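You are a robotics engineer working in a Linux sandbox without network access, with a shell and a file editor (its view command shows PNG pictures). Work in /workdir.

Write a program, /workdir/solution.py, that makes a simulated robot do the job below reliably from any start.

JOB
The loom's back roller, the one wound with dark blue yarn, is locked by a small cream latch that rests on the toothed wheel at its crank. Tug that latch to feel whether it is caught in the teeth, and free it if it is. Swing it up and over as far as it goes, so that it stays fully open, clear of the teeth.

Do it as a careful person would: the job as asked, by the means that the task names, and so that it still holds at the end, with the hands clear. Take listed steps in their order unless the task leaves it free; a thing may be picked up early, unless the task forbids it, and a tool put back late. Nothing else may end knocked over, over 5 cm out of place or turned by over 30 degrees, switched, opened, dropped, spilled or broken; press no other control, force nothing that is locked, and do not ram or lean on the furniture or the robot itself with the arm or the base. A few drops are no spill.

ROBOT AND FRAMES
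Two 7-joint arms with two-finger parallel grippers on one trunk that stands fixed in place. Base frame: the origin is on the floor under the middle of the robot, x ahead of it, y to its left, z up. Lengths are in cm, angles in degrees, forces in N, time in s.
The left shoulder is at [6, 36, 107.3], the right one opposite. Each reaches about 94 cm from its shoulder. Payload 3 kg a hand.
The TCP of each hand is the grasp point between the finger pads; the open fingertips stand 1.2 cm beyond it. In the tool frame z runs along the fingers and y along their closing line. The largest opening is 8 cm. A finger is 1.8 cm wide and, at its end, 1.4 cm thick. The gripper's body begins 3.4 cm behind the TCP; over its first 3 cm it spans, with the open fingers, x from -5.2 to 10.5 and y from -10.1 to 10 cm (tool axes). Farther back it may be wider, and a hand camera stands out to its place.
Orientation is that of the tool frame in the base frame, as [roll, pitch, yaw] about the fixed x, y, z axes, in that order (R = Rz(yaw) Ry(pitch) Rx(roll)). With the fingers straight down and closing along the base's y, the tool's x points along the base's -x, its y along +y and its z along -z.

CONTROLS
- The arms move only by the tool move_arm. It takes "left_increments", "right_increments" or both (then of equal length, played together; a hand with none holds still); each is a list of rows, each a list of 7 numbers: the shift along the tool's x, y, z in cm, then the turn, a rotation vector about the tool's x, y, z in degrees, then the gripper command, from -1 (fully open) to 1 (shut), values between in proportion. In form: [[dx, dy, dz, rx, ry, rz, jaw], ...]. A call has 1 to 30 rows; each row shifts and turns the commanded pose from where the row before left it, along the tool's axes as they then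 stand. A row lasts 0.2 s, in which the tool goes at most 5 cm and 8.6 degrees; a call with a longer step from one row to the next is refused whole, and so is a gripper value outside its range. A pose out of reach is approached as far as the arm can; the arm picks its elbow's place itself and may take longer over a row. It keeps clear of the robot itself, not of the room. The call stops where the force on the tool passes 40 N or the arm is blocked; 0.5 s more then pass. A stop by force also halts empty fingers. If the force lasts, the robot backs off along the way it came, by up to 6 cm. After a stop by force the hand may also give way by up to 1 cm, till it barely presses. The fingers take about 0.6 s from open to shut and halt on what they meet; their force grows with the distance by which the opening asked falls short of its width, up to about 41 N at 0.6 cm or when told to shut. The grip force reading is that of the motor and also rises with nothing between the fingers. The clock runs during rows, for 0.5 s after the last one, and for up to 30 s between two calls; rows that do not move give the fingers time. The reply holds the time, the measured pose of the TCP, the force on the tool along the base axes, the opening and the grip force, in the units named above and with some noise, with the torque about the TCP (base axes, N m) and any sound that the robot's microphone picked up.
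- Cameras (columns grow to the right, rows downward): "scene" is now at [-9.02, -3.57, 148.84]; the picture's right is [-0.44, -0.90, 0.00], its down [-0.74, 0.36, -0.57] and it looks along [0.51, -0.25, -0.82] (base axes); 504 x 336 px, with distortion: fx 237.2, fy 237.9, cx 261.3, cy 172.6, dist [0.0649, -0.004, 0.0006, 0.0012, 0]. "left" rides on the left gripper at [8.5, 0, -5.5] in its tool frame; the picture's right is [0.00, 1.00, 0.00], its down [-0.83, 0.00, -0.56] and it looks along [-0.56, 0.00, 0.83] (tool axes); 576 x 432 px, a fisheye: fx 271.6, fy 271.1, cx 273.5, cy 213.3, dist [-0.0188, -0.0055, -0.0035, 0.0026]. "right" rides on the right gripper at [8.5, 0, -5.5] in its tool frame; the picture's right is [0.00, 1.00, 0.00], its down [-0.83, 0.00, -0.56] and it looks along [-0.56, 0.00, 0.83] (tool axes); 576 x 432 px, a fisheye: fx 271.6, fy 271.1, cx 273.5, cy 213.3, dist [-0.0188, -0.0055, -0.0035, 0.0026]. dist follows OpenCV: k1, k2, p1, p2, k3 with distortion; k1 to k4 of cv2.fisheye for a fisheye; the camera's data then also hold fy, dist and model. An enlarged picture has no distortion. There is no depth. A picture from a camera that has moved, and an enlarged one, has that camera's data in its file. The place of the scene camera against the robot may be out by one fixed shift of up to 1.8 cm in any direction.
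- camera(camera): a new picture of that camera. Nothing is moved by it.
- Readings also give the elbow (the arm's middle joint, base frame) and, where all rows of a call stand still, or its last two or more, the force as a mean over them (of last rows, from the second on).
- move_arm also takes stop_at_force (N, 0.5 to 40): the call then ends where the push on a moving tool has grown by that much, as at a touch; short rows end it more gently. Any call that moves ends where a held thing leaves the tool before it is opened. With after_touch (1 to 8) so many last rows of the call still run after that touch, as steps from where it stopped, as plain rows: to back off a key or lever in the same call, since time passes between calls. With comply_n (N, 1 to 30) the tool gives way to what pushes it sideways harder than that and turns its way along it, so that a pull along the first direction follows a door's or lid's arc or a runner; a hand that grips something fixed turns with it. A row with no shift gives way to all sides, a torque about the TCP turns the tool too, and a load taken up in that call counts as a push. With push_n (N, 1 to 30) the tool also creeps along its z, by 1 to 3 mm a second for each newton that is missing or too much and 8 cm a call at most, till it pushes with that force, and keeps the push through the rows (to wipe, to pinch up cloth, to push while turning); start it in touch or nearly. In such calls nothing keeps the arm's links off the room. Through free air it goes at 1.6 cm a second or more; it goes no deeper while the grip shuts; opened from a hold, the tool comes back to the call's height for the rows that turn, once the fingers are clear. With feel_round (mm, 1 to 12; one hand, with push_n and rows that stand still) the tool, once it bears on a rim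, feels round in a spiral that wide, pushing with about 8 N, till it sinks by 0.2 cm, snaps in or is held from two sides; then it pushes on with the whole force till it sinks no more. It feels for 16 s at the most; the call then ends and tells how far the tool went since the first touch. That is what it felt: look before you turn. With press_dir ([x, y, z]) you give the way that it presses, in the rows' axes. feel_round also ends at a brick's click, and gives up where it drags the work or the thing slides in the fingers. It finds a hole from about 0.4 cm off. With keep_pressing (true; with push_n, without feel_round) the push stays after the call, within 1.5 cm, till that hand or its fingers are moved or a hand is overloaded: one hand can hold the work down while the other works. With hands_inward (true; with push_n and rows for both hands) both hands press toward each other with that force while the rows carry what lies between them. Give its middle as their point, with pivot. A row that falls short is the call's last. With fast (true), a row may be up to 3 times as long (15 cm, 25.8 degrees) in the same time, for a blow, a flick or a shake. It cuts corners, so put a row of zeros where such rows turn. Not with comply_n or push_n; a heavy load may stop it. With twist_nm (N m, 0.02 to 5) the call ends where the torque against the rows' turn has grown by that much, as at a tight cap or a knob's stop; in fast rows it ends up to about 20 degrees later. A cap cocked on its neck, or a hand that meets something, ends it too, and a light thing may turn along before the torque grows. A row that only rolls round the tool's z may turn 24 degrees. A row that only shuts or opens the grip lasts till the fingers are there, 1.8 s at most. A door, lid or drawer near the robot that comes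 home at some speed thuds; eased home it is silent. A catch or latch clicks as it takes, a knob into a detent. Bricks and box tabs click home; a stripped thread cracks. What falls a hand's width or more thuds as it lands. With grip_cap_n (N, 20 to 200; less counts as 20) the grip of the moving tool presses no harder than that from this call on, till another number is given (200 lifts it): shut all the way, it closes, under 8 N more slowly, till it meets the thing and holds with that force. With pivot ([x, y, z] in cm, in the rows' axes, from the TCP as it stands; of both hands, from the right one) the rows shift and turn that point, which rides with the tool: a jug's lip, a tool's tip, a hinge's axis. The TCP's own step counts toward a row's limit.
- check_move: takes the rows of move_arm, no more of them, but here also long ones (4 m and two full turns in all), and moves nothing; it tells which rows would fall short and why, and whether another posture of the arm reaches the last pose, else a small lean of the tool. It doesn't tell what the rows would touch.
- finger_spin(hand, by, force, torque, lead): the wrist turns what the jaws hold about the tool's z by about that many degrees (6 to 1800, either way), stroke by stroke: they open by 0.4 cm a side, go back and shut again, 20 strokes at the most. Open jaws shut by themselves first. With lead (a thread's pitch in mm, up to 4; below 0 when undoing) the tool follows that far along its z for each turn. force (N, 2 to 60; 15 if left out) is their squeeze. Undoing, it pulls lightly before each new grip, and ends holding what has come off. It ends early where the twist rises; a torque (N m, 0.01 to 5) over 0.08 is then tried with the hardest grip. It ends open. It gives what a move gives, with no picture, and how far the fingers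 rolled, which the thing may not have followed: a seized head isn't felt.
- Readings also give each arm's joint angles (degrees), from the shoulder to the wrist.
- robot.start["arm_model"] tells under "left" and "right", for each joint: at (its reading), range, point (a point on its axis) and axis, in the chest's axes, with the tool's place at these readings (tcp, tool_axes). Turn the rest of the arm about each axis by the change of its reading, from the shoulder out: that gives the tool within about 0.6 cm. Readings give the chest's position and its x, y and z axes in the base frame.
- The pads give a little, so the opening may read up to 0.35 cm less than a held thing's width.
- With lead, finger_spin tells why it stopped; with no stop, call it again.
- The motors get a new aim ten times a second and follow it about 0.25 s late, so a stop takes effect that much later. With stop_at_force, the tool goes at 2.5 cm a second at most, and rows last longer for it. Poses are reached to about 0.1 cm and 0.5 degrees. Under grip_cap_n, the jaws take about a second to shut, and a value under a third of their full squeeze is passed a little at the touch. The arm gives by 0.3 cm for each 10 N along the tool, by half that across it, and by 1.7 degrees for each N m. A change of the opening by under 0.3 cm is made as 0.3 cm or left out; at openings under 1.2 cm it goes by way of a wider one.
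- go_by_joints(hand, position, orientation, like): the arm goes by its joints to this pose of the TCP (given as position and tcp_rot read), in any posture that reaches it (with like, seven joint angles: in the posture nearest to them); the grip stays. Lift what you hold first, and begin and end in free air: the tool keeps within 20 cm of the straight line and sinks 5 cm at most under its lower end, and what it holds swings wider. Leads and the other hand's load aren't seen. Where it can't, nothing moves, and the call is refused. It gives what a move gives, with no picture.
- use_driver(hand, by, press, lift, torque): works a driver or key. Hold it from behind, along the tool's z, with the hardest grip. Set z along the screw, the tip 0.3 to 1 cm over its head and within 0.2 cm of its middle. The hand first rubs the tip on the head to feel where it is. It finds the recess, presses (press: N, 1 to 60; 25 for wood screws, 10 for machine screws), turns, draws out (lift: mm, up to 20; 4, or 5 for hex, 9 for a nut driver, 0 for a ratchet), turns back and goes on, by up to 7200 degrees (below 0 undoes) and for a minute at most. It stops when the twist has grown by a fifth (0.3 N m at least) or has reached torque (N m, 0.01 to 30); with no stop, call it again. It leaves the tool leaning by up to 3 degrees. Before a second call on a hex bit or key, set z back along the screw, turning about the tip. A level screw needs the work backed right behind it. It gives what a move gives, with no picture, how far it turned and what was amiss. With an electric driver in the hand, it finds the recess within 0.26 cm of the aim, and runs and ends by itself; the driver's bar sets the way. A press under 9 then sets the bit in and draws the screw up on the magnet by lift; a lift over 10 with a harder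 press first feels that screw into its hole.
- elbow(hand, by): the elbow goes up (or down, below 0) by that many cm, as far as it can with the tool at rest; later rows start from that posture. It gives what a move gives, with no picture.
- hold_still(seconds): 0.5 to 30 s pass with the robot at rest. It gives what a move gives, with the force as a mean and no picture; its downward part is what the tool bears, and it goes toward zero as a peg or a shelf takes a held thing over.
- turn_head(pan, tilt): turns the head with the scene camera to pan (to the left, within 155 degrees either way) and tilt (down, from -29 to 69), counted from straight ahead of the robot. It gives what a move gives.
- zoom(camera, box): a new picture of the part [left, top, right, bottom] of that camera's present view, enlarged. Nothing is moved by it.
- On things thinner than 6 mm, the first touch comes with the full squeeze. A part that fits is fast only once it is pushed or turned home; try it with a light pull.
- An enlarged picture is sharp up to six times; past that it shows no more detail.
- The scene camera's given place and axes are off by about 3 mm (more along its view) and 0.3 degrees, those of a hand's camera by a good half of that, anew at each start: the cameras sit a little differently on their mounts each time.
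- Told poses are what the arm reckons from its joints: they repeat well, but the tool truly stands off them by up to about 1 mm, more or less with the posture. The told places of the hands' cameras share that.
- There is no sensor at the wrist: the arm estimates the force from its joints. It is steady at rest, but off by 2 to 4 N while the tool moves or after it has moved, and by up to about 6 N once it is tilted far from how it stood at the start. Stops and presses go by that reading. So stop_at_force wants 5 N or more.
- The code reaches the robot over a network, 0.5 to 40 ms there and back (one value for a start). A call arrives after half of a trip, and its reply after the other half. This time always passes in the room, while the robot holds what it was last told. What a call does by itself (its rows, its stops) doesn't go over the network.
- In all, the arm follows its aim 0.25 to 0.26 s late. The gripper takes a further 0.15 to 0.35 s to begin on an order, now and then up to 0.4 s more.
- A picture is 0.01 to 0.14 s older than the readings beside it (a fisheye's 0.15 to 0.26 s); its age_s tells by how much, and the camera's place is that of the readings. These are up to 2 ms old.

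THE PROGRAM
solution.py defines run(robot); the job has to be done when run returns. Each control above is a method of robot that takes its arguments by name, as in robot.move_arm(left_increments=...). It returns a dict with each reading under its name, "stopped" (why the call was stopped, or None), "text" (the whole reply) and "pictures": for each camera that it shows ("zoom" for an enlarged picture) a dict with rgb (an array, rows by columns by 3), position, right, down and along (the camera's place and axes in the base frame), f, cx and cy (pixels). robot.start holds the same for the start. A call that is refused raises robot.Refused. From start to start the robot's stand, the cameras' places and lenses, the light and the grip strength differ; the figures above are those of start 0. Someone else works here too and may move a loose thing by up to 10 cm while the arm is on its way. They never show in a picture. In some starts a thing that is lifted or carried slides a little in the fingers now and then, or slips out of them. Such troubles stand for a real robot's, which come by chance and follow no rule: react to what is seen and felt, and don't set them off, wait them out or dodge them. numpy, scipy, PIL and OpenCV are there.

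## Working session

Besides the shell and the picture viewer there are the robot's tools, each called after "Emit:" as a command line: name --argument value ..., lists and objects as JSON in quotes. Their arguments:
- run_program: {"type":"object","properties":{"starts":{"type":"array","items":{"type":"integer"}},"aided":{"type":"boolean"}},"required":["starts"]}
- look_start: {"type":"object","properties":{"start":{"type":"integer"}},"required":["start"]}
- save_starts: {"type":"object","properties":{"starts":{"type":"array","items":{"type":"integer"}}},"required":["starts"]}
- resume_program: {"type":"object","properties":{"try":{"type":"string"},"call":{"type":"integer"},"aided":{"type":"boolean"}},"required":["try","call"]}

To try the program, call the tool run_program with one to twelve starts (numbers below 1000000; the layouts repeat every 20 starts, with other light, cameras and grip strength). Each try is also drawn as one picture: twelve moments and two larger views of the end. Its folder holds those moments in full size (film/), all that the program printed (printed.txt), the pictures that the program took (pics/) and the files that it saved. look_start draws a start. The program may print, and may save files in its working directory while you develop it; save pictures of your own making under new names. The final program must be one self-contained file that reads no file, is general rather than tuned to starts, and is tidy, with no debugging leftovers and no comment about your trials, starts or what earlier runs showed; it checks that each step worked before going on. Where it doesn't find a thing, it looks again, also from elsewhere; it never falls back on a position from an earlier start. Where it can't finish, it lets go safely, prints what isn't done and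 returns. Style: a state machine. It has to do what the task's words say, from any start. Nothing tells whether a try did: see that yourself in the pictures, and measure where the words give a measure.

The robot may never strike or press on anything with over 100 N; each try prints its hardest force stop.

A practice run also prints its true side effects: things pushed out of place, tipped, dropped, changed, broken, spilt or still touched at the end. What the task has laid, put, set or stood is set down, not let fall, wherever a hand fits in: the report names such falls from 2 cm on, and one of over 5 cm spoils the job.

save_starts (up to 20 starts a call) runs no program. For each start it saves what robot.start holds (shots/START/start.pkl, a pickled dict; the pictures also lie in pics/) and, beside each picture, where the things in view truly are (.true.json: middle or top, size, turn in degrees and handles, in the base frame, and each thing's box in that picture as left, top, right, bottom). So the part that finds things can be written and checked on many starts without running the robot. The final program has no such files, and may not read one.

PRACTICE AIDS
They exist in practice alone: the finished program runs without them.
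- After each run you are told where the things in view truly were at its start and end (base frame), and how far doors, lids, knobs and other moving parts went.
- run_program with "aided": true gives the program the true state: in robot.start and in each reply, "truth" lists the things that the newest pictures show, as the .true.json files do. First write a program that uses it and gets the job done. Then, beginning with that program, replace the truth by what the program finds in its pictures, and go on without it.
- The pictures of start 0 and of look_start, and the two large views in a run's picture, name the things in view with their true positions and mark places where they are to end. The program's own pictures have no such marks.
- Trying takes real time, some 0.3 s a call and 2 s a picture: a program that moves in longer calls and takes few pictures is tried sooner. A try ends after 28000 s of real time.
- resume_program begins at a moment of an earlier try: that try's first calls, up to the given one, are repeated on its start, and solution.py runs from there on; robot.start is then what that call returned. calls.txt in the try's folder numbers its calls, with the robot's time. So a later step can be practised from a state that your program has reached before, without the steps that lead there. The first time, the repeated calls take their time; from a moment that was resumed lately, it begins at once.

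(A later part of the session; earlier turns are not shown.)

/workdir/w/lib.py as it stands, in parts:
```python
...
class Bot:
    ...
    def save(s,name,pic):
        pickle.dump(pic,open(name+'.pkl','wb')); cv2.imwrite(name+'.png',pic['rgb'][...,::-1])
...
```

```bash
cd /workdir && md5sum solution.py && wc -l solution.py && cat solution.py
```

```text
330e1db51ba7d226a7c4fe4e96cf4d40  solution.py
535 solution.py
"""Open the latch (pawl) of a loom's back roller.

The loom's frame has its origin on the latch's hinge: x runs along the hinge toward
the crank, y toward the back of the loom, z up. A latch pose is (x, y, z, yaw, angle):
that frame in the robot's base frame, and how far the latch is turned open about x.
Lengths are in cm, angles in degrees, forces in N.
"""
import cv2
import numpy as np
from scipy.ndimage import map_coordinates
from scipy.spatial import ConvexHull
from scipy.spatial.transform import Rotation

UP = np.array([0.0, 0.0, 1.0])
SIDE = {"left": 1, "right": -1}
WIDE, AJAR, SHUT = -1.0, 0.2, 1.0       # gripper commands

AXLE = (4.65, -0.78)                    # the roller's axis (y, z)
PINCH = (0.45, 4.15, 56.7)              # the pads on the shut latch's tab: x, radius, bearing from y
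PAD = 0.6                               # that spot of the pads lies so far beyond the TCP
TAB_WIDTH = 1.55
OUT_OF_TEETH, FULLY_OPEN = 12, 100      # angles of the latch

TUG = 9                                 # degrees
FIRMEST = 25                            # the hardest pull allowed on the latch
STIFFNESS = 1.45                        # the arm's pull for each degree that it is held back

# Where to look from afar: the heading of head and hands, and the hands' distance ahead.
LOOKOUTS = [(0, 58), (-25, 58), (0, 68), (-12, 64), (25, 58), (-35, 66)]
# Where to look from close by: the TCP in the loom's frame, and its camera's heading from x.
HIGH_VIEWS = [((9, 1, 18), 0)]
CLOSE_VIEWS = [((9, 0, 9), 0), ((3.5, 2, 11), 90)]
SAFE_HEIGHT = 96                        # above this, a hand is clear of loom and tables
# The least scores that count as having seen the thing.
PLAIN_LOOM, PLAIN_LATCH = 0.25, 0.22


# ---------------------------------------------------------------- geometry

def turn(axis, degrees):
    return Rotation.from_euler(axis, degrees, degrees=True).as_matrix()


def ring(centre, radius, n=24):
    t = np.linspace(0, 2 * np.pi, n, endpoint=False)
    return np.asarray(centre) + radius * np.column_stack([np.cos(t), np.sin(t)])


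def drawn_out(outline, xs):
    return np.array([[x, y, z] for x in xs for y, z in outline], float)


def to_base(pose, points):
    return np.asarray(points, float) @ turn("z", pose[3]).T + pose[:3]


def placed(poses, points):
    """Loom-frame points in the base frame, for each row of poses."""
    return points @ turn("z", poses[:, 3:4]).transpose(0, 2, 1) + poses[:, None, :3]


def fingers_down(camera_yaw):
    """The upright tool's axes, with its camera standing out toward this heading."""
    return turn("z", camera_yaw) @ np.diag([1.0, -1.0, -1.0])


def rows_along(start, way, jaw, step=3.0, twist=7.0):
    """Rows for move_arm that lead from one (position, axes) through those of the way."""
    rows = []
    position, axes = start
    for goal, goal_axes in way:
        spin = Rotation.from_matrix(axes.T @ goal_axes).as_rotvec(degrees=True)
        n = int(max(np.linalg.norm(goal - position) / step, np.linalg.norm(spin) / twist)) + 1
        for _ in range(n):
            rows.append([*(axes.T @ (goal - position) / n).tolist(), *(spin / n).tolist(), jaw])
            axes = axes @ Rotation.from_rotvec(spin / n, degrees=True).as_matrix()
        position = goal
    return rows


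# ---------------------------------------------------------------- pictures

def project(pic, points):
    """Pixels of base-frame points; those behind the camera land outside the picture."""
    d = points - pic["position"]
    x, y, z = d @ pic["right"], d @ pic["down"], d @ pic["along"]
    if pic.get("model") == "fisheye":
        r = np.hypot(x, y) + 1e-9
        t = np.arctan2(r, z)
        gain = t * np.polyval([*pic["dist"][::-1], 1], t * t) / r
    else:
        gain = 1 / np.maximum(z, 1e-3)
        if pic.get("model") == "radial":
            r2 = np.minimum((x * x + y * y) * gain * gain, 4)
            gain = gain * (1 + pic["dist"][0] * r2 + pic["dist"][1] * r2 * r2)
    pixels = np.stack([pic["f"] * x * gain + pic["cx"],
                       pic.get("fy", pic["f"]) * y * gain + pic["cy"]], -1)
    return np.where((z > 1)[..., None], pixels, -1e3)


def look_up(image, pic, points, outside=0.0):
    pixels = project(pic, points)
    return map_coordinates(image, [pixels[..., 1], pixels[..., 0]], order=1, cval=outside)


def ramp(value, low, high):
    return np.clip((value - low) / (high - low), 0, 1)


def colour_masks(pic):
    """How much each pixel looks like wood and like dark blue, against the picture's own greys."""
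    rgb = cv2.GaussianBlur(pic["rgb"].astype(np.float32), (0, 0), 0.8) + 4
    warmth, light = np.log(rgb[..., 0] / rgb[..., 2]), rgb.mean(-1)
    grey = (light > 60) & (light < 235) & (np.abs(warmth) < 0.45)
    cast, level = (np.median(warmth[grey]), np.median(light[grey])) if grey.any() else (0, 128)
    wood = ramp(warmth - cast, 0.12, 0.42) * ramp(light / level, 0.3, 0.6)
    blue = ramp(cast - warmth, 0.05, 0.2) * ramp(-light / level, -1.0, -0.7) * ramp(light, 10, 16)
    return wood, blue


def shades(pic, blur):
    """For each colour, an image that is higher on things of that colour than beside them."""
    rgb = np.log(cv2.GaussianBlur(pic["rgb"].astype(np.float32), (0, 0), blur) + 12)
    warmth = rgb[..., 0] - rgb[..., 2]
    return {"wood": warmth, "cream": -warmth, "blue": -0.5 * rgb[..., 0]}


def search(score, poses, spread, rounds, keep, brood=12):
    """The best pose and its score, from ever finer scatter round the best of the given poses."""
    rng = np.random.default_rng(0)
    for k in range(rounds):
        scores = np.concatenate([score(poses[i:i + 1000]) for i in range(0, len(poses), 1000)])
        best = poses[np.argsort(-scores)[:keep]]
        scatter = rng.normal(size=(keep * brood, len(spread))) * spread * 0.72 ** k
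        poses = np.vstack([best, best.repeat(keep * brood // len(best), 0) + scatter])
    return best[0], scores.max()


# ---------------------------------------------------------------- the loom from afar

# Points of the loom's frame that are blue or wooden, and points beside them that are not.
YARN = drawn_out([(4.2, -0.6), (4.2, 0.8)], [-11.5, *range(-13, -60, -5)])
NO_YARN = np.vstack([drawn_out([AXLE, (4.6, 0.8)], [-9.5, -8]), drawn_out([(9, -1)], range(-12, -60, -15))])
WOOD = np.vstack([
    drawn_out(ring(AXLE, 2.5, 6), [3.3]),
    drawn_out([AXLE], [-6, -4, 1.5]),
    drawn_out([(7.8, -1.2), (4.6, 1.6), (0, 0.5), (-5, -2.2), (-5, -6), (-10, -5), (-16, -8)], [-1.6]),
])
NO_WOOD = np.array([[8, 10, -1], [4, 11, -1], [0, 12, -1], [-4, 12, -1], [-7, 9, -1]], float)


def find_loom(pics):
    """A rough latch pose, from the long blue roller with the crank and side frame at its end."""
    wood, blue = zip(*map(colour_masks, pics))

    def match(masks, poses, inside, outside):
        inside, outside = placed(poses, inside), placed(poses, outside)
        shares = [look_up(mask, pic, inside).mean(1) - 0.5 * look_up(mask, pic, outside).mean(1)
                  for pic, mask in zip(pics, masks)]
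        return np.maximum(shares, 0.01).mean(0)

    def score(poses):
        return match(blue, poses, YARN, NO_YARN) * match(wood, poses, WOOD, NO_WOOD)

    grid = np.mgrid[20:115:1.5, -80:80:1.5, 55:100:1.5].reshape(3, -1).T
    votes = sum(look_up(mask, pic, grid) for pic, mask in zip(pics, blue))
    seeds = grid[np.argsort(-votes)[:2000]]
    poses = np.vstack([np.pad(seeds - turn("z", yaw) @ [-15, *AXLE], ((0, 0), (0, 2))) + [0, 0, 0, yaw, 0]
                       for yaw in range(0, 360, 10)])
    return search(score, poses, [2, 2, 1.5, 5, 0], rounds=9, keep=150)


# ---------------------------------------------------------------- the latch from close by

class Part:
    """A convex piece of the loom: a y-z outline drawn out along x and grown by a rounded rim."""

    def __init__(self, colour, outline, x_span, rim=0.0):
        ball = np.array([v for v in np.ndindex(3, 3, 3) if v != (1, 1, 1)]) - 1.0
        ball *= rim / np.linalg.norm(ball, axis=1, keepdims=True)
        hull = ConvexHull((drawn_out(outline, x_span)[:, None] + ball).reshape(-1, 3))
        self.colour = colour
        self.swings = colour == "cream"
        self.corners = hull.points[hull.vertices]
        self.faces = np.unique(hull.equations.round(6), axis=0)

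    def hides(self, eye, points, angle):
        """Which of the points lie behind this part."""
        axes = turn("x", angle * self.swings)
        height = self.faces[:, :3] @ (eye @ axes) + self.faces[:, 3]
        slope = (points - eye) @ axes @ self.faces[:, :3].T
        t = -height / np.where(slope == 0, 1e-9, slope)
        enter, leave = np.where(slope < 0, t, 0).max(1), np.where(slope >= 0, t, 1).min(1)
        return enter < np.minimum(leave, 0.995)

    def outline(self, eye, angle):
        """Points on this part's silhouette, and the outward direction at each."""
        corners = self.corners @ turn("x", angle * self.swings).T
        middle, rays = corners.mean(0), corners - eye
        across = np.linalg.svd([middle - eye])[2][1:]
        loop = corners[ConvexHull(rays @ across.T / (rays @ (middle - eye))[:, None]).vertices]
        loop = np.vstack([loop, loop[:1]])
        sides = np.diff(loop, axis=0)
        ends = np.r_[0, np.linalg.norm(sides, axis=1).cumsum()]
        at = np.arange(0.05, ends[-1], 0.12 if self.swings else 0.35)
        points = np.column_stack([np.interp(at, ends, c) for c in loop.T])
        out = np.cross(sides[np.searchsorted(ends, at) - 1], points - eye)
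        out *= np.sign(((points - middle) * out).sum(1, keepdims=True))
        return points, out / np.linalg.norm(out, axis=1, keepdims=True)


LATCH = [
    Part("cream", [(1.9, 1.62), (2.66, 1.62), (2.66, 3.84), (1.9, 3.84)], (-0.2, 1.08), 0.15),  # tab
    Part("cream", [*ring((0, 0), 0.7, 10), (2.11, 0.91), (2.3, 1.8), (1.74, 1.5)], (-0.37, 0.37)),  # lever
    Part("cream", [(2.11, 0.91), (3.26, 1.23), (2.9, 1.72), (2.3, 1.8)], (-0.37, 0.37)),  # nose
]
LOOM = [
    Part("wood", ring(AXLE, 3.05), (2.96, 3.67), 0.35),  # crank disc
    Part("wood", [*ring((5.58, -1.45), 3.33), (2.5, 1.99), (0, 1.12), (-6, -1.94), (-6, -8.13), (4, -5.19)],
         (-2.25, -1.05), 0.35),  # side frame
    Part("blue", ring(AXLE, 2.42), (-20, -10.6)),  # yarn
    Part(None, ring(AXLE, 2.42), (-10.6, -7.6)),  # bare end of the roller
    Part(None, ring(AXLE, 1.0), (-7.6, 3)),  # axle
    Part(None, ring(AXLE, 2.7), (-0.37, 0.37)),  # toothed wheel
]


def edge_score(views, pose, parts, gap):
    """A function that rates poses near this one by the colour step across the parts' outlines."""
    edges = []
    for pic, shade in views:
        eye = (pic["position"] - pose[:3]) @ turn("z", pose[3])
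        for part in (p for p in parts if p.colour):
            points, out = part.outline(eye, pose[4])
            seen = (points[:, 0] > -19.5) & (points[:, 1] > -5.5)  # short of the model's cut ends
            for other in LATCH + LOOM:
                if other is not part:
                    seen &= ~other.hides(eye, points, pose[4])
            pairs = np.vstack([(points - gap * out)[seen], (points + gap * out)[seen]])
            edges.append((pic, shade[part.colour], part.swings, pairs))
    count = max(1, sum(len(pairs) for *_, pairs in edges) // 2)

    def score(poses):
        total = 0
        swing = turn("x", poses[:, 4:5] - pose[4]).transpose(0, 2, 1)
        for pic, image, swings, pairs in edges:
            values = look_up(image, pic, placed(poses, pairs @ swing if swings else pairs), np.nan)
            inside, outside = np.split(values, 2, axis=1)
            total += np.tanh(np.nan_to_num(inside - outside) / 0.5).sum(1)
        return total / count

    return score


def fit_latch(pics, guess):
    """The latch pose that suits these close pictures best, and how plainly the best of them shows it."""
    soft, sharp = ([(pic, shades(pic, blur)) for pic in pics] for blur in (4.0, 1.5))

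    def refine(views, pose, parts, gap, spread, rounds, keep):
        return search(edge_score(views, pose, parts, gap), pose[None], spread, rounds, keep)

    pose, _ = refine(soft, guess, LOOM, 0.5, [1.2, 1.2, 1.2, 2, 0], 8, 60)
    pose, _ = refine(soft, pose, LOOM, 0.2, [0.5, 0.5, 0.5, 1, 0], 8, 25)
    pose, _ = max((refine(soft, np.r_[pose[:4], angle], LATCH + LOOM, 0.2, [0.3, 0.3, 0.3, 0.5, 3], 6, 10)
                   for angle in range(0, 101, 10)), key=lambda fit: fit[1])
    pose, _ = refine(sharp, pose, LATCH + LOOM, 0.08, [0.1, 0.1, 0.1, 0.4, 1.5], 9, 15)
    plain = max(min(edge_score([view], pose, parts, 0.12)(pose[None])[0] for parts in (LATCH, LOOM))
                for view in sharp)
    return pose, plain


# ---------------------------------------------------------------- the job

class Job:
    """The state machine: each state is a method that returns the next one, or None at the end."""

    def __init__(self, robot):
        self.robot = robot
        self.reading = robot.start
        self.hand = None                # the working hand
        self.jaw = {"left": WIDE, "right": WIDE}
        self.pose = None                # the latch, as last seen
        self.lean = 0.0                 # how far the hand leans back over the whole swing
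        self.aim = self.aim_polar = self.start_polar = self.rest_force = None
        self.lookouts = list(LOOKOUTS)
        self.grasps = 0
        self.undone = "the latch was not found"

    # ------------------------------------------------------------ moving

    def tcp(self, hand=None):
        hand = hand or self.hand
        return np.array(self.reading[hand + "_position"], float), turn("xyz", self.reading[hand + "_tcp_rot"])

    def play(self, rows, hand=None, **options):
        """Run these rows and let the hand settle; False if they were stopped or fell short."""
        hand = hand or self.hand
        rows = rows + [[0, 0, 0, 0, 0, 0, self.jaw[hand]]] * 2
        for i in range(0, len(rows), 30):
            self.reading = self.robot.move_arm(**{hand + "_increments": rows[i:i + 30]}, **options)
            if self.reading["stopped"] or "out of reach" in self.reading["text"]:
                return False
        return True

    def reaches(self, way):
        """Whether the working arm can go through these poses; nothing is moved."""
        rows = rows_along(self.tcp(), way, self.jaw[self.hand], step=50, twist=90)
        return "every row is in reach" in self.robot.check_move(**{self.hand + "_increments": rows})["text"]

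    def travel(self, goal, axes, hand=None):
        """Go up, across and down to a pose; False if the hand did not get there."""
        hand = hand or self.hand
        start = self.tcp(hand)
        lowest = [-np.inf, -np.inf, min(max(start[0][2], goal[2]), SAFE_HEIGHT)]
        way = [(np.maximum(start[0], lowest), start[1]), (np.maximum(goal, lowest), axes), (goal, axes)]
        moved = self.play(rows_along(start, way, self.jaw[hand]), hand)
        return moved and np.linalg.norm(self.tcp(hand)[0] - goal) < 1

    def set_jaw(self, jaw, **options):
        self.jaw[self.hand] = jaw
        self.play([[0, 0, 0, 0, 0, 0, jaw]] * 3, **options)

    def park(self, hand, heading=0, ahead=58):
        """Hold a hand before its own shoulder, tipped so that its camera sees over the fingers."""
        axes = fingers_down(180 + heading) @ turn("y", -25)
        return self.travel(np.array([ahead, 34 * SIDE[hand], 108.0]), axes, hand)

    def let_go(self):
        """Open the fingers a little, and draw them straight up off the latch."""
        self.set_jaw(AJAR)
        position, axes = self.tcp()
        self.play(rows_along((position, axes), [(position + 6 * UP, axes)], AJAR, step=1.0))

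    # ------------------------------------------------------------ looking

    def picture(self, camera):
        return self.robot.camera(camera=camera)["pictures"][camera]

    def close_up(self):
        """An enlarged picture of the crank end, from where the working hand is."""
        pic = self.picture(self.hand)
        middle = to_base(self.pose, [0, 1.5, 1])
        half = pic["f"] * np.arctan(8.5 / np.linalg.norm(middle - pic["position"]))
        centre = np.clip(project(pic, middle), half, np.subtract(pic["rgb"].shape[1::-1], half))
        box = [int(v) for v in (*(centre - half), *(centre + half))]
        return self.robot.zoom(camera=self.hand, box=box)["pictures"]["zoom"]

    def look_from(self, views, lowest=0):
        """Update the latch's pose from these views; False if they can't be had or don't show it."""
        self.jaw[self.hand] = WIDE
        pics = []
        for place, heading in views:
            goal, axes = to_base(self.pose, place), fingers_down(self.pose[3] + heading)
            goal[2] = max(goal[2], lowest)
            if not (self.reaches([(goal, axes)]) and self.travel(goal, axes)):
                return False
            pics.append(self.close_up())
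        self.pose, plain = fit_latch(pics, self.pose)
        return plain > PLAIN_LATCH

    # ------------------------------------------------------------ the tab's arc

    def on_arc(self, x, radius, bearing):
        """The tool's pose when the pads are at these polar coordinates round the hinge."""
        swung = np.clip((bearing - PINCH[2] - self.pose[4]) / FULLY_OPEN, 0, 1)
        axes = turn("z", self.pose[3]) @ turn("x", -self.lean * swung) @ fingers_down(90)
        return to_base(self.pose, turn("x", bearing) @ [x, radius, 0]) - PAD * axes[:, 2], axes

    def polar(self):
        """The pads' measured polar coordinates round the hinge."""
        position, axes = self.tcp()
        x, y, z = (position + PAD * axes[:, 2] - self.pose[:3]) @ turn("z", self.pose[3])
        return np.array([x, np.hypot(y, z), np.degrees(np.arctan2(y, -z)) % 360 - 90])

    def swung(self):
        """The latch's angle, going by the hand."""
        return self.pose[4] + self.polar()[2] - self.start_polar[2]

    def lag(self):
        """How many degrees the latch holds the springy arm back from its aim."""
        return self.aim_polar[2] - self.polar()[2]

    def resistance(self):
        """The force with which the latch holds back against opening."""
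        ahead = turn("z", self.pose[3]) @ turn("x", self.polar()[2]) @ UP
        return (self.rest_force - self.reading[self.hand + "_force"]) @ ahead

    def holds_tab(self):
        return abs(self.reading[self.hand + "_grip_width"] - TAB_WIDTH) < 0.35

    def pull(self, degrees):
        """Carry the tab round its hinge, giving way to its sideways push; False if the hold is lost."""
        pushed = (self.polar() - self.aim_polar)[:2]
        shift = np.r_[pushed - np.clip(pushed, -0.07, 0.07), degrees]
        n = int(abs(degrees) / 3) + 1
        way = [self.on_arc(*(self.aim_polar + shift * (k + 1) / n)) for k in range(n)]
        rows = rows_along(self.aim, way, SHUT)
        self.aim, self.aim_polar = way[-1], self.aim_polar + shift
        return self.play(rows) and self.holds_tab()

    # ------------------------------------------------------------ states

    def survey(self):
        """Find the blue roller's crank end, each time from another lookout."""
        if not self.lookouts:
            return self.leave
        heading, ahead = self.lookouts.pop(0)
        for hand in SIDE:
            if not self.park(hand, heading, ahead):
                return self.survey
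        self.robot.turn_head(pan=heading, tilt=45)
        self.pose, plain = find_loom([self.picture(camera) for camera in ("scene", "left", "right")])
        return self.confirm if plain > PLAIN_LOOM else self.survey

    def confirm(self):
        """Take the hand on the crank's side, and make out the latch itself before going near."""
        self.hand = "left" if to_base(self.pose, [18, 0, 0])[1] > 0 else "right"
        return self.inspect if self.look_from(HIGH_VIEWS, SAFE_HEIGHT) else self.survey

    def inspect(self):
        """Measure the latch from two sides: before each grasp, and as the proof that it stays open."""
        if not self.look_from(CLOSE_VIEWS):
            return self.survey
        print(f"The latch stands at {self.pose[4]:.0f} degrees.")
        if self.pose[4] > FULLY_OPEN - 4:
            self.undone = None
            return self.leave
        self.undone = "the latch is not fully open"
        return self.plan if self.grasps < 5 else self.leave

    def plan(self):
        """Find the least backward lean with which the arm reaches the whole swing, with some to spare."""
        bearings = PINCH[2] + np.linspace(self.pose[4], FULLY_OPEN + 5, 8)
        outward = self.pose[:3] - [6, 36 * SIDE[self.hand], self.pose[2]]
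        spare = 0.5 * outward / np.linalg.norm(outward)
        for self.lean in (0, 5, 10, 15):
            way = [self.on_arc(*PINCH[:2], bearing) for bearing in bearings]
            if self.reaches([(position + spare, axes) for position, axes in way]):
                return self.grasp
        self.undone = "the latch is out of reach"
        return self.leave

    def grasp(self):
        """Come down astride the thumb tab and pinch it along the hinge, so that it can swivel in the pads."""
        self.grasps += 1
        goal, axes = self.on_arc(*PINCH[:2], PINCH[2] + self.pose[4])
        self.jaw[self.hand] = AJAR
        if not self.travel(goal + 3 * UP, axes):
            return self.release
        if not self.play(rows_along(self.tcp(), [(goal, axes)], AJAR, step=0.4), stop_at_force=7):
            if self.tcp()[0][2] > goal[2] + 0.6:
                return self.release
            self.play([[0, 0, -0.5, 0, 0, 0, AJAR]])    # a fingertip met the side frame
        self.aim, self.aim_polar = self.tcp(), self.polar()
        self.rest_force = np.array(self.reading[self.hand + "_force"])
        self.set_jaw(SHUT, grip_cap_n=30)
        if not self.holds_tab():
            return self.release
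        self.start_polar = self.polar()
        return self.tug if self.pose[4] < OUT_OF_TEETH else self.swing

    def tug(self):
        """A short, light pull: a caught latch holds the hand back, a loose one comes along."""
        if not self.pull(TUG):
            return self.release
        caught = self.lag() > 0.65 * TUG or self.resistance() > 10
        print(f"Tug: the latch gave {self.swung() - self.pose[4]:.0f} of {TUG} degrees at "
              f"{self.resistance():.0f} N, so it is {'caught' if caught else 'not caught'}.")
        return self.free if caught else self.swing

    def free(self):
        """Rock the latch in the teeth with a firm grip, tugging a little harder each time."""
        self.set_jaw(SHUT, grip_cap_n=200)
        for limit in (12, 18, FIRMEST):
            held = self.pull(-self.lag() - 3)
            while held and self.resistance() < limit and self.lag() < limit / STIFFNESS:
                if self.swung() > OUT_OF_TEETH:
                    print("The latch has come free of the teeth.")
                    return self.swing
                held = self.pull(3)
            if not held:
                return self.release
        self.undone = "the latch is caught in the teeth and does not come free"
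        self.pull(-self.lag())
        return self.give_up

    def swing(self):
        """Carry the tab up and over, at last in small steps till the end stop holds the hand back."""
        lags = []
        while not lags or self.swung() < FULLY_OPEN - 14:
            if not self.pull(np.clip(FULLY_OPEN - 10 - self.swung(), 3, 12)):
                return self.release
            lags.append(self.lag())
            if self.resistance() > FIRMEST or lags[-1] > FIRMEST / STIFFNESS:
                self.pull(-self.lag())
                return self.release
        running = np.median(lags) if len(lags) > 1 else 0
        while self.lag() < running + 5 and self.swung() < FULLY_OPEN + 12:
            if not self.pull(3):
                return self.release
        self.pull(min(0, running + 2 - self.lag()))     # ease off, yet keep it on the stop
        return self.release

    def release(self):
        """Let go, whether the swing is over or the hold went wrong, and see how the latch stands."""
        self.let_go()
        self.undone = "the latch was not seen to stay open"
        return self.inspect

    def give_up(self):
        """Let go for good."""
        if self.hand:
            self.let_go()
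        return self.leave

    def leave(self):
        """Take the working hand away from the loom."""
        if self.hand and not self.park(self.hand):
            self.undone = self.undone or "the hand did not get clear of the loom"
        return None


def run(robot):
    job = Job(robot)
    state = job.survey
    while state:
        try:
            state = state()
        except robot.Refused as refusal:
            print("The robot refused a call:", refusal)
            state = None if state in (job.give_up, job.leave) else job.give_up
    if job.undone:
        print(f"Not done: {job.undone}.")
    else:
        print("Done: the latch stays fully open, with the hands clear.")
```

Emit:
run_program --starts '[2012,2013,2014,2015,2016,2017,2018,2019,2020,2021,2022,2023]'

```text
start 2012: the program ran to its end; ended at 70 s after 49 calls; force stops 0; side effects: none; picture: runs/022_start2012/film.png
truly, at the start (base frame, cm): warp beam pawl middle [66.8, -2.6, 80.2], turned to -0.0 degrees (shut 0.0, open 100.0); cone of yarn middle [68.9, 44.9, 80.5], turned -65.0 degrees; warp beam crank middle [89.4, -29.3, 77.5], turned to -0.0 degrees (shut 0.0, open 360.0); cone of yarn middle [58.3, 54.1, 80.5], turned -65.0 degrees; warp bundle middle [88.6, 2.1, 74.4]; warp bundle middle [90.2, 0.0, 74.0]
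truly, at the end (base frame, cm): warp beam pawl middle [69.5, 0.1, 79.7], turned to 100.0 degrees (shut 0.0, open 100.0); cone of yarn middle [68.9, 44.9, 80.5], turned -65.0 degrees; cone of yarn middle [58.3, 54.1, 80.5], turned -65.0 degrees; warp beam crank middle [89.4, -29.3, 77.5], turned to -0.0 degrees (shut 0.0, open 360.0); reel of cord middle [51.3, 65.4, 77.0], turned 135.0 degrees
truly, parts that move: warp beam pawl turns from 0 (shut) to 100 (open) degrees: -0 at the start, -0 to 100 on the way, 100 at the end; warp beam crank turns from 0 (shut) to 360 (open) degrees: -0 at the start, -0 to -0 on the way, -0 at the end
The latch stands at -1 degrees.
Tug: the latch gave 6 of 9 degrees at 4 N, so it is not caught.
The latch stands at 99 degrees.
Done: the latch stays fully open, with the hands clear.

start 2013: the program ran to its end; ended at 71 s after 50 calls; force stops 0; side effects: none; picture: runs/022_start2013/film.png
truly, at the start (base frame, cm): warp beam pawl middle [66.8, -2.6, 80.2], turned to -0.0 degrees (shut 0.0, open 100.0); cone of yarn middle [68.9, 44.9, 80.5], turned -65.0 degrees; cone of yarn middle [58.3, 54.1, 80.5], turned -65.0 degrees; warp beam crank middle [89.4, -29.3, 77.5], turned to -0.0 degrees (shut 0.0, open 360.0); warp bundle middle [88.6, 2.1, 74.4]
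truly, at the end (base frame, cm): warp beam pawl middle [69.5, 0.1, 79.7], turned to 100.0 degrees (shut 0.0, open 100.0); cone of yarn middle [68.9, 44.9, 80.5], turned -65.0 degrees; cone of yarn middle [58.3, 54.1, 80.5], turned -65.0 degrees; warp beam crank middle [89.4, -29.3, 77.5], turned to -0.0 degrees (shut 0.0, open 360.0); reel of cord middle [51.3, 65.4, 77.0], turned 135.0 degrees
truly, parts that move: warp beam pawl turns from 0 (shut) to 100 (open) degrees: -0 at the start, -0 to 100 on the way, 100 at the end; warp beam crank turns from 0 (shut) to 360 (open) degrees: -0 at the start, -0 to -0 on the way, -0 at the end
The latch stands at 0 degrees.
Tug: the latch gave 7 of 9 degrees at 2 N, so it is not caught.
The latch stands at 99 degrees.
Done: the latch stays fully open, with the hands clear.

start 2014: the program ran to its end; ended at 70 s after 48 calls; force stops 0; side effects: none; picture: runs/022_start2014/film.png
truly, at the start (base frame, cm): warp beam pawl middle [66.8, -2.6, 80.2], turned to -0.0 degrees (shut 0.0, open 100.0); cone of yarn middle [68.9, 44.9, 80.5], turned -65.0 degrees; cone of yarn middle [58.3, 54.1, 80.5], turned -65.0 degrees; warp bundle middle [88.6, 2.1, 74.4]
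truly, at the end (base frame, cm): warp beam pawl middle [69.5, 0.1, 79.7], turned to 100.0 degrees (shut 0.0, open 100.0); cone of yarn middle [68.9, 44.9, 80.5], turned -65.0 degrees; cone of yarn middle [58.3, 54.1, 80.5], turned -65.0 degrees; warp beam crank middle [89.4, -29.3, 77.5], turned to -0.0 degrees (shut 0.0, open 360.0); reel of cord middle [51.3, 65.4, 77.0], turned 135.0 degrees
truly, parts that move: warp beam pawl turns from 0 (shut) to 100 (open) degrees: -0 at the start, -0 to 100 on the way, 100 at the end; warp beam crank turns from 0 (shut) to 360 (open) degrees: -0 at the start, -0 to -0 on the way, -0 at the end
The latch stands at 0 degrees.
Tug: the latch gave 8 of 9 degrees at 2 N, so it is not caught.
The latch stands at 99 degrees.
Done: the latch stays fully open, with the hands clear.

start 2015: the program ran to its end; ended at 69 s after 48 calls; force stops 0; side effects: none; picture: runs/022_start2015/film.png
truly, at the start (base frame, cm): warp beam pawl middle [66.8, -2.6, 80.2], turned to -0.0 degrees (shut 0.0, open 100.0); cone of yarn middle [68.9, 44.9, 80.5], turned -65.0 degrees; cone of yarn middle [58.3, 54.1, 80.5], turned -65.0 degrees
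truly, at the end (base frame, cm): warp beam pawl middle [69.5, 0.1, 79.7], turned to 100.0 degrees (shut 0.0, open 100.0); cone of yarn middle [68.9, 44.9, 80.5], turned -65.0 degrees; cone of yarn middle [58.3, 54.1, 80.5], turned -65.0 degrees; warp beam crank middle [89.4, -29.3, 77.5], turned to -0.0 degrees (shut 0.0, open 360.0); reel of cord middle [51.3, 65.4, 77.0], turned 135.0 degrees
truly, parts that move: warp beam pawl turns from 0 (shut) to 100 (open) degrees: -0 at the start, -0 to 100 on the way, 100 at the end; warp beam crank turns from 0 (shut) to 360 (open) degrees: -0 at the start, -0 to -0 on the way, -0 at the end
The latch stands at 0 degrees.
Tug: the latch gave 10 of 9 degrees at 2 N, so it is not caught.
The latch stands at 99 degrees.
Done: the latch stays fully open, with the hands clear.

start 2016: the program ran to its end; ended at 69 s after 48 calls; force stops 0; side effects: none; picture: runs/022_start2016/film.png
truly, at the start (base frame, cm): warp beam pawl middle [73.9, -2.6, 80.2], turned to -0.0 degrees (shut 0.0, open 100.0); cone of yarn middle [76.0, 44.9, 80.5], turned -65.0 degrees; cone of yarn middle [65.4, 54.1, 80.5], turned -65.0 degrees; reel of cord middle [58.3, 65.4, 77.0], turned 135.0 degrees
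truly, at the end (base frame, cm): warp beam pawl middle [76.6, 0.1, 79.7], turned to 100.0 degrees (shut 0.0, open 100.0); cone of yarn middle [76.0, 44.9, 80.5], turned -65.0 degrees; cone of yarn middle [65.4, 54.1, 80.5], turned -65.0 degrees; reel of cord middle [58.3, 65.4, 77.0], turned 135.0 degrees
truly, parts that move: warp beam pawl turns from 0 (shut) to 100 (open) degrees: -0 at the start, -0 to 100 on the way, 100 at the end; warp beam crank turns from 0 (shut) to 360 (open) degrees: -0 at the start, -0 to -0 on the way, -0 at the end
The latch stands at 0 degrees.
Tug: the latch gave 5 of 9 degrees at 3 N, so it is not caught.
The latch stands at 99 degrees.
Done: the latch stays fully open, with the hands clear.

start 2017: the program ran to its end; ended at 72 s after 49 calls; force stops 0; side effects: none; picture: runs/022_start2017/film.png
truly, at the start (base frame, cm): warp beam pawl middle [66.8, -2.6, 80.2], turned to -0.0 degrees (shut 0.0, open 100.0); warp beam crank middle [89.4, -29.3, 77.5], turned to -0.0 degrees (shut 0.0, open 360.0); cone of yarn middle [68.9, 44.9, 80.5], turned -65.0 degrees; cone of yarn middle [58.3, 54.1, 80.5], turned -65.0 degrees
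truly, at the end (base frame, cm): warp beam pawl middle [69.5, 0.1, 79.7], turned to 100.0 degrees (shut 0.0, open 100.0); cone of yarn middle [68.9, 44.9, 80.5], turned -65.0 degrees; cone of yarn middle [58.3, 54.1, 80.5], turned -65.0 degrees; warp beam crank middle [89.4, -29.3, 77.5], turned to -0.0 degrees (shut 0.0, open 360.0); reel of cord middle [51.3, 65.4, 77.0], turned 135.0 degrees
truly, parts that move: warp beam pawl turns from 0 (shut) to 100 (open) degrees: -0 at the start, -0 to 100 on the way, 100 at the end; warp beam crank turns from 0 (shut) to 360 (open) degrees: -0 at the start, -0 to -0 on the way, -0 at the end
The latch stands at -1 degrees.
Tug: the latch gave 5 of 9 degrees at 4 N, so it is not caught.
The latch stands at 99 degrees.
Done: the latch stays fully open, with the hands clear.

start 2018: the program ran to its end; ended at 71 s after 49 calls; force stops 0; side effects: none; picture: runs/022_start2018/film.png
truly, at the start (base frame, cm): warp beam pawl middle [66.8, -2.6, 80.2], turned to -0.0 degrees (shut 0.0, open 100.0); cone of yarn middle [68.9, 44.9, 80.5], turned -65.0 degrees; cone of yarn middle [58.3, 54.1, 80.5], turned -65.0 degrees; warp beam crank middle [89.4, -29.3, 77.5], turned to -0.0 degrees (shut 0.0, open 360.0); warp bundle middle [88.6, 2.1, 74.4]; warp bundle middle [90.2, 0.0, 74.0]
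truly, at the end (base frame, cm): warp beam pawl middle [69.5, 0.1, 79.7], turned to 100.0 degrees (shut 0.0, open 100.0); cone of yarn middle [68.9, 44.9, 80.5], turned -65.0 degrees; cone of yarn middle [58.3, 54.1, 80.5], turned -65.0 degrees; warp beam crank middle [89.4, -29.3, 77.5], turned to -0.0 degrees (shut 0.0, open 360.0); reel of cord middle [51.3, 65.4, 77.0], turned 135.0 degrees
truly, parts that move: warp beam pawl turns from 0 (shut) to 100 (open) degrees: -0 at the start, -0 to 100 on the way, 100 at the end; warp beam crank turns from 0 (shut) to 360 (open) degrees: -0 at the start, -0 to -0 on the way, -0 at the end
The latch stands at 1 degrees.
Tug: the latch gave 6 of 9 degrees at 5 N, so it is not caught.
The latch stands at 99 degrees.
Done: the latch stays fully open, with the hands clear.

start 2019: the program ran to its end; ended at 70 s after 49 calls; force stops 0; side effects: none; picture: runs/022_start2019/film.png
truly, at the start (base frame, cm): warp beam pawl middle [66.8, -2.6, 80.2], turned to -0.0 degrees (shut 0.0, open 100.0); cone of yarn middle [68.9, 44.9, 80.5], turned -65.0 degrees; warp beam crank middle [89.4, -29.3, 77.5], turned to -0.0 degrees (shut 0.0, open 360.0); cone of yarn middle [58.3, 54.1, 80.5], turned -65.0 degrees
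truly, at the end (base frame, cm): warp beam pawl middle [69.5, 0.1, 79.7], turned to 100.0 degrees (shut 0.0, open 100.0); cone of yarn middle [68.9, 44.9, 80.5], turned -65.0 degrees; cone of yarn middle [58.3, 54.1, 80.5], turned -65.0 degrees; warp beam crank middle [89.4, -29.3, 77.5], turned to -0.0 degrees (shut 0.0, open 360.0); reel of cord middle [51.3, 65.4, 77.0], turned 135.0 degrees
truly, parts that move: warp beam pawl turns from 0 (shut) to 100 (open) degrees: -0 at the start, -0 to 100 on the way, 100 at the end; warp beam crank turns from 0 (shut) to 360 (open) degrees: -0 at the start, -0 to -0 on the way, -0 at the end
The latch stands at 2 degrees.
Tug: the latch gave 6 of 9 degrees at 0 N, so it is not caught.
The latch stands at 98 degrees.
Done: the latch stays fully open, with the hands clear.

start 2020: the program ran to its end; ended at 73 s after 50 calls; force stops 0; side effects: none; picture: runs/022_start2020/film.png
truly, at the start (base frame, cm): warp beam pawl middle [70.4, -6.2, 80.2], turned to -0.0 degrees (shut 0.0, open 100.0); cone of yarn middle [72.5, 41.4, 80.5], turned -65.0 degrees
truly, at the end (base frame, cm): warp beam pawl middle [73.1, -3.4, 79.7], turned to 100.0 degrees (shut 0.0, open 100.0); cone of yarn middle [72.5, 41.4, 80.5], turned -65.0 degrees; cone of yarn middle [61.9, 50.6, 80.5], turned -65.0 degrees; reel of cord middle [54.8, 61.9, 77.0], turned 135.0 degrees
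truly, parts that move: warp beam pawl turns from 0 (shut) to 100 (open) degrees: -0 at the start, -0 to 100 on the way, 100 at the end; warp beam crank turns from 0 (shut) to 360 (open) degrees: -0 at the start, -0 to -0 on the way, -0 at the end
The latch stands at -0 degrees.
Tug: the latch gave 7 of 9 degrees at 4 N, so it is not caught.
The latch stands at 99 degrees.
Done: the latch stays fully open, with the hands clear.

start 2021: the program ran to its end; ended at 70 s after 49 calls; force stops 0; side effects: none; picture: runs/022_start2021/film.png
truly, at the start (base frame, cm): warp beam pawl middle [63.3, 0.9, 80.2], turned to -0.0 degrees (shut 0.0, open 100.0); warp beam crank middle [85.9, -25.8, 77.5], turned to -0.0 degrees (shut 0.0, open 360.0); cone of yarn middle [65.4, 48.4, 80.5], turned -65.0 degrees; warp bundle middle [88.6, -2.5, 71.4]; warp bundle middle [86.7, 3.5, 74.0]; warp bundle middle [90.8, -4.6, 71.2]; warp bundle middle [85.0, 5.7, 74.4]; warp bundle middle [88.6, 1.6, 73.1]; warp bundle middle [92.9, -6.7, 71.3]; warp bundle middle [94.9, -9.0, 71.4]; cone of yarn middle [54.8, 57.6, 80.5], turned -65.0 degrees; warp bundle middle [97.4, -10.8, 70.6]; rear heddle middle [101.3, -11.8, 75.3], turned 135.0 degrees
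truly, at the end (base frame, cm): warp beam pawl middle [66.0, 3.6, 79.7], turned to 100.0 degrees (shut 0.0, open 100.0); cone of yarn middle [65.4, 48.4, 80.5], turned -65.0 degrees; cone of yarn middle [54.8, 57.6, 80.5], turned -65.0 degrees; warp beam crank middle [85.9, -25.8, 77.5], turned to -0.0 degrees (shut 0.0, open 360.0)
truly, parts that move: warp beam pawl turns from 0 (shut) to 100 (open) degrees: -0 at the start, -0 to 100 on the way, 100 at the end; warp beam crank turns from 0 (shut) to 360 (open) degrees: -0 at the start, -0 to -0 on the way, -0 at the end
The latch stands at 1 degrees.
Tug: the latch gave 8 of 9 degrees at 2 N, so it is not caught.
The latch stands at 99 degrees.
Done: the latch stays fully open, with the hands clear.

start 2022: the program ran to its end; ended at 70 s after 49 calls; force stops 0; side effects: none; picture: runs/022_start2022/film.png
truly, at the start (base frame, cm): warp beam pawl middle [66.8, -2.6, 80.2], turned to -0.0 degrees (shut 0.0, open 100.0); cone of yarn middle [68.9, 44.9, 80.5], turned -65.0 degrees; cone of yarn middle [58.3, 54.1, 80.5], turned -65.0 degrees; warp beam crank middle [89.4, -29.3, 77.5], turned to -0.0 degrees (shut 0.0, open 360.0); reel of cord middle [51.3, 65.4, 77.0], turned 135.0 degrees
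truly, at the end (base frame, cm): warp beam pawl middle [69.5, 0.1, 79.7], turned to 100.0 degrees (shut 0.0, open 100.0); cone of yarn middle [68.9, 44.9, 80.5], turned -65.0 degrees; cone of yarn middle [58.3, 54.1, 80.5], turned -65.0 degrees; warp beam crank middle [89.4, -29.3, 77.5], turned to -0.0 degrees (shut 0.0, open 360.0); reel of cord middle [51.3, 65.4, 77.0], turned 135.0 degrees
truly, parts that move: warp beam pawl turns from 0 (shut) to 100 (open) degrees: -0 at the start, -0 to 100 on the way, 100 at the end; warp beam crank turns from 0 (shut) to 360 (open) degrees: -0 at the start, -0 to -0 on the way, -0 at the end
The latch stands at -0 degrees.
Tug: the latch gave 6 of 9 degrees at 2 N, so it is not caught.
The latch stands at 99 degrees.
Done: the latch stays fully open, with the hands clear.

start 2023: the program ran to its end; ended at 71 s after 48 calls; force stops 0; side effects: none; picture: runs/022_start2023/film.png
truly, at the start (base frame, cm): warp beam pawl middle [70.4, -6.2, 80.2], turned to -0.0 degrees (shut 0.0, open 100.0); cone of yarn middle [72.5, 41.4, 80.5], turned -65.0 degrees; cone of yarn middle [61.9, 50.6, 80.5], turned -65.0 degrees; warp bundle middle [92.1, -1.4, 74.4]
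truly, at the end (base frame, cm): warp beam pawl middle [73.1, -3.4, 79.7], turned to 100.0 degrees (shut 0.0, open 100.0); cone of yarn middle [72.5, 41.4, 80.5], turned -65.0 degrees; cone of yarn middle [61.9, 50.6, 80.5], turned -65.0 degrees; reel of cord middle [54.8, 61.9, 77.0], turned 135.0 degrees
truly, parts that move: warp beam pawl turns from 0 (shut) to 100 (open) degrees: -0 at the start, -0 to 100 on the way, 100 at the end; warp beam crank turns from 0 (shut) to 360 (open) degrees: -0 at the start, -0 to -0 on the way, -0 at the end
The latch stands at 0 degrees.
Tug: the latch gave 7 of 9 degrees at 2 N, so it is not caught.
The latch stands at 99 degrees.
Done: the latch stays fully open, with the hands clear.
```

View /workdir/runs/022_start2016/film.png

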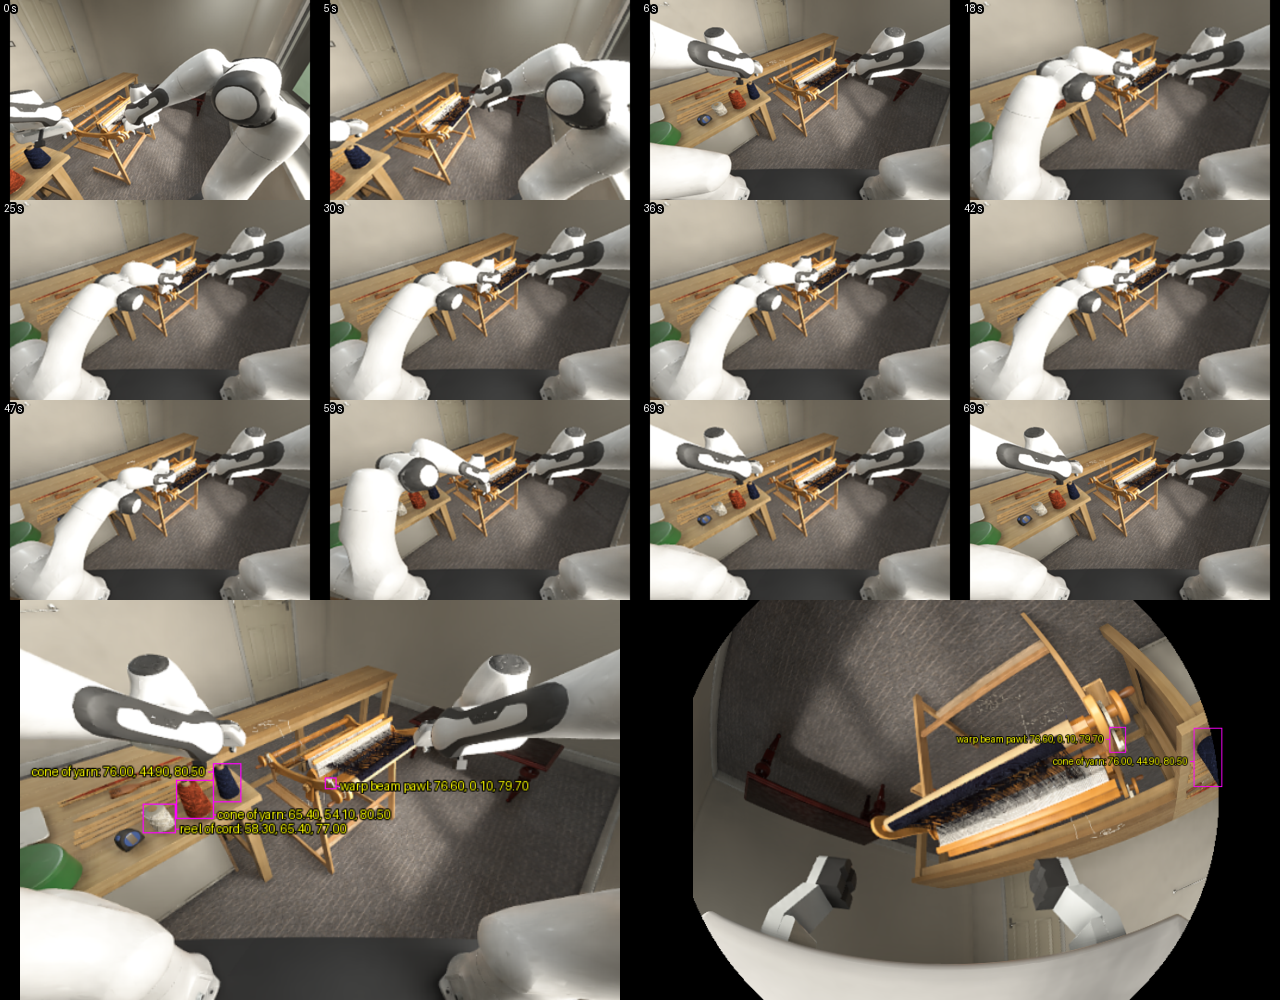

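```bash
cd /workdir && grep -h "Tug" runs/021_*/printed.txt runs/022_*/printed.txt | sort | uniq -c | sort -k6n; grep -c "stands at" runs/021_*/printed.txt runs/022_*/printed.txt; ls runs/022_start2016 runs/022_start2016/pics
```

```text
      1 Tug: the latch gave 5 of 9 degrees at 3 N, so it is not caught.
      1 Tug: the latch gave 5 of 9 degrees at 4 N, so it is not caught.
      1 Tug: the latch gave 6 of 9 degrees at 0 N, so it is not caught.
      1 Tug: the latch gave 6 of 9 degrees at 2 N, so it is not caught.
      1 Tug: the latch gave 6 of 9 degrees at 5 N, so it is not caught.
      3 Tug: the latch gave 6 of 9 degrees at 3 N, so it is not caught.
      4 Tug: the latch gave 6 of 9 degrees at 4 N, so it is not caught.
      1 Tug: the latch gave 7 of 9 degrees at 4 N, so it is not caught.
      1 Tug: the latch gave 7 of 9 degrees at 5 N, so it is not caught.
      3 Tug: the latch gave 7 of 9 degrees at 2 N, so it is not caught.
      3 Tug: the latch gave 8 of 9 degrees at 2 N, so it is not caught.
      3 Tug: the latch gave 8 of 9 degrees at 3 N, so it is not caught.
      1 Tug: the latch gave 10 of 9 degrees at 2 N, so it is not caught.
runs/021_start2000/printed.txt:2
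runs/021_start2001/printed.txt:2
runs/021_start2002/printed.txt:2
runs/021_start2003/printed.txt:2
runs/021_start2004/printed.txt:2
runs/021_start2005/printed.txt:2
runs/021_start2006/printed.txt:2
runs/021_start2007/printed.txt:2
runs/021_start2008/printed.txt:2
runs/021_start2009/printed.txt:2
runs/021_start2010/printed.txt:2
runs/021_start2011/printed.txt:2
runs/022_start2012/printed.txt:2
runs/022_start2013/printed.txt:2
runs/022_start2014/printed.txt:2
runs/022_start2015/printed.txt:2
runs/022_start2016/printed.txt:2
runs/022_start2017/printed.txt:2
runs/022_start2018/printed.txt:2
runs/022_start2019/printed.txt:2
runs/022_start2020/printed.txt:2
runs/022_start2021/printed.txt:2
runs/022_start2022/printed.txt:2
runs/022_start2023/printed.txt:2
runs/022_start2016:
calls.txt
film
film.png
pics
printed.txt
solution.py

runs/022_start2016/pics:
000_left.json
000_left.png
000_right.json
000_right.png
000_scene.json
000_scene.png
005_scene.json
005_scene.png
006_left.json
006_left.png
007_right.json
007_right.png
010_left.json
010_left.png
011_zoom.json
011_zoom.png
015_left.json
015_left.png
016_zoom.json
016_zoom.png
020_left.json
020_left.png
021_zoom.json
021_zoom.png
052_left.json
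052_left.png
053_zoom.json
053_zoom.png
056_left.json
056_left.png
057_zoom.json
057_zoom.png
```

```bash
cd /workdir && python3 -c "
from PIL import Image
d='runs/022_start2016/pics/'
ims=[Image.open(d+n+'_zoom.png').convert('RGB').resize((450,450)) for n in ('016','021','053','057')]
o=Image.new('RGB',(900,900))
for i,m in enumerate(ims): o.paste(m,(450*(i%2),450*(i//2)))
o.save('w/final_before_after.png')
"; md5sum solution.py runs/022_start2016/solution.py runs/021_start2000/solution.py
```

```text
330e1db51ba7d226a7c4fe4e96cf4d40  solution.py
330e1db51ba7d226a7c4fe4e96cf4d40  runs/022_start2016/solution.py
330e1db51ba7d226a7c4fe4e96cf4d40  runs/021_start2000/solution.py
```

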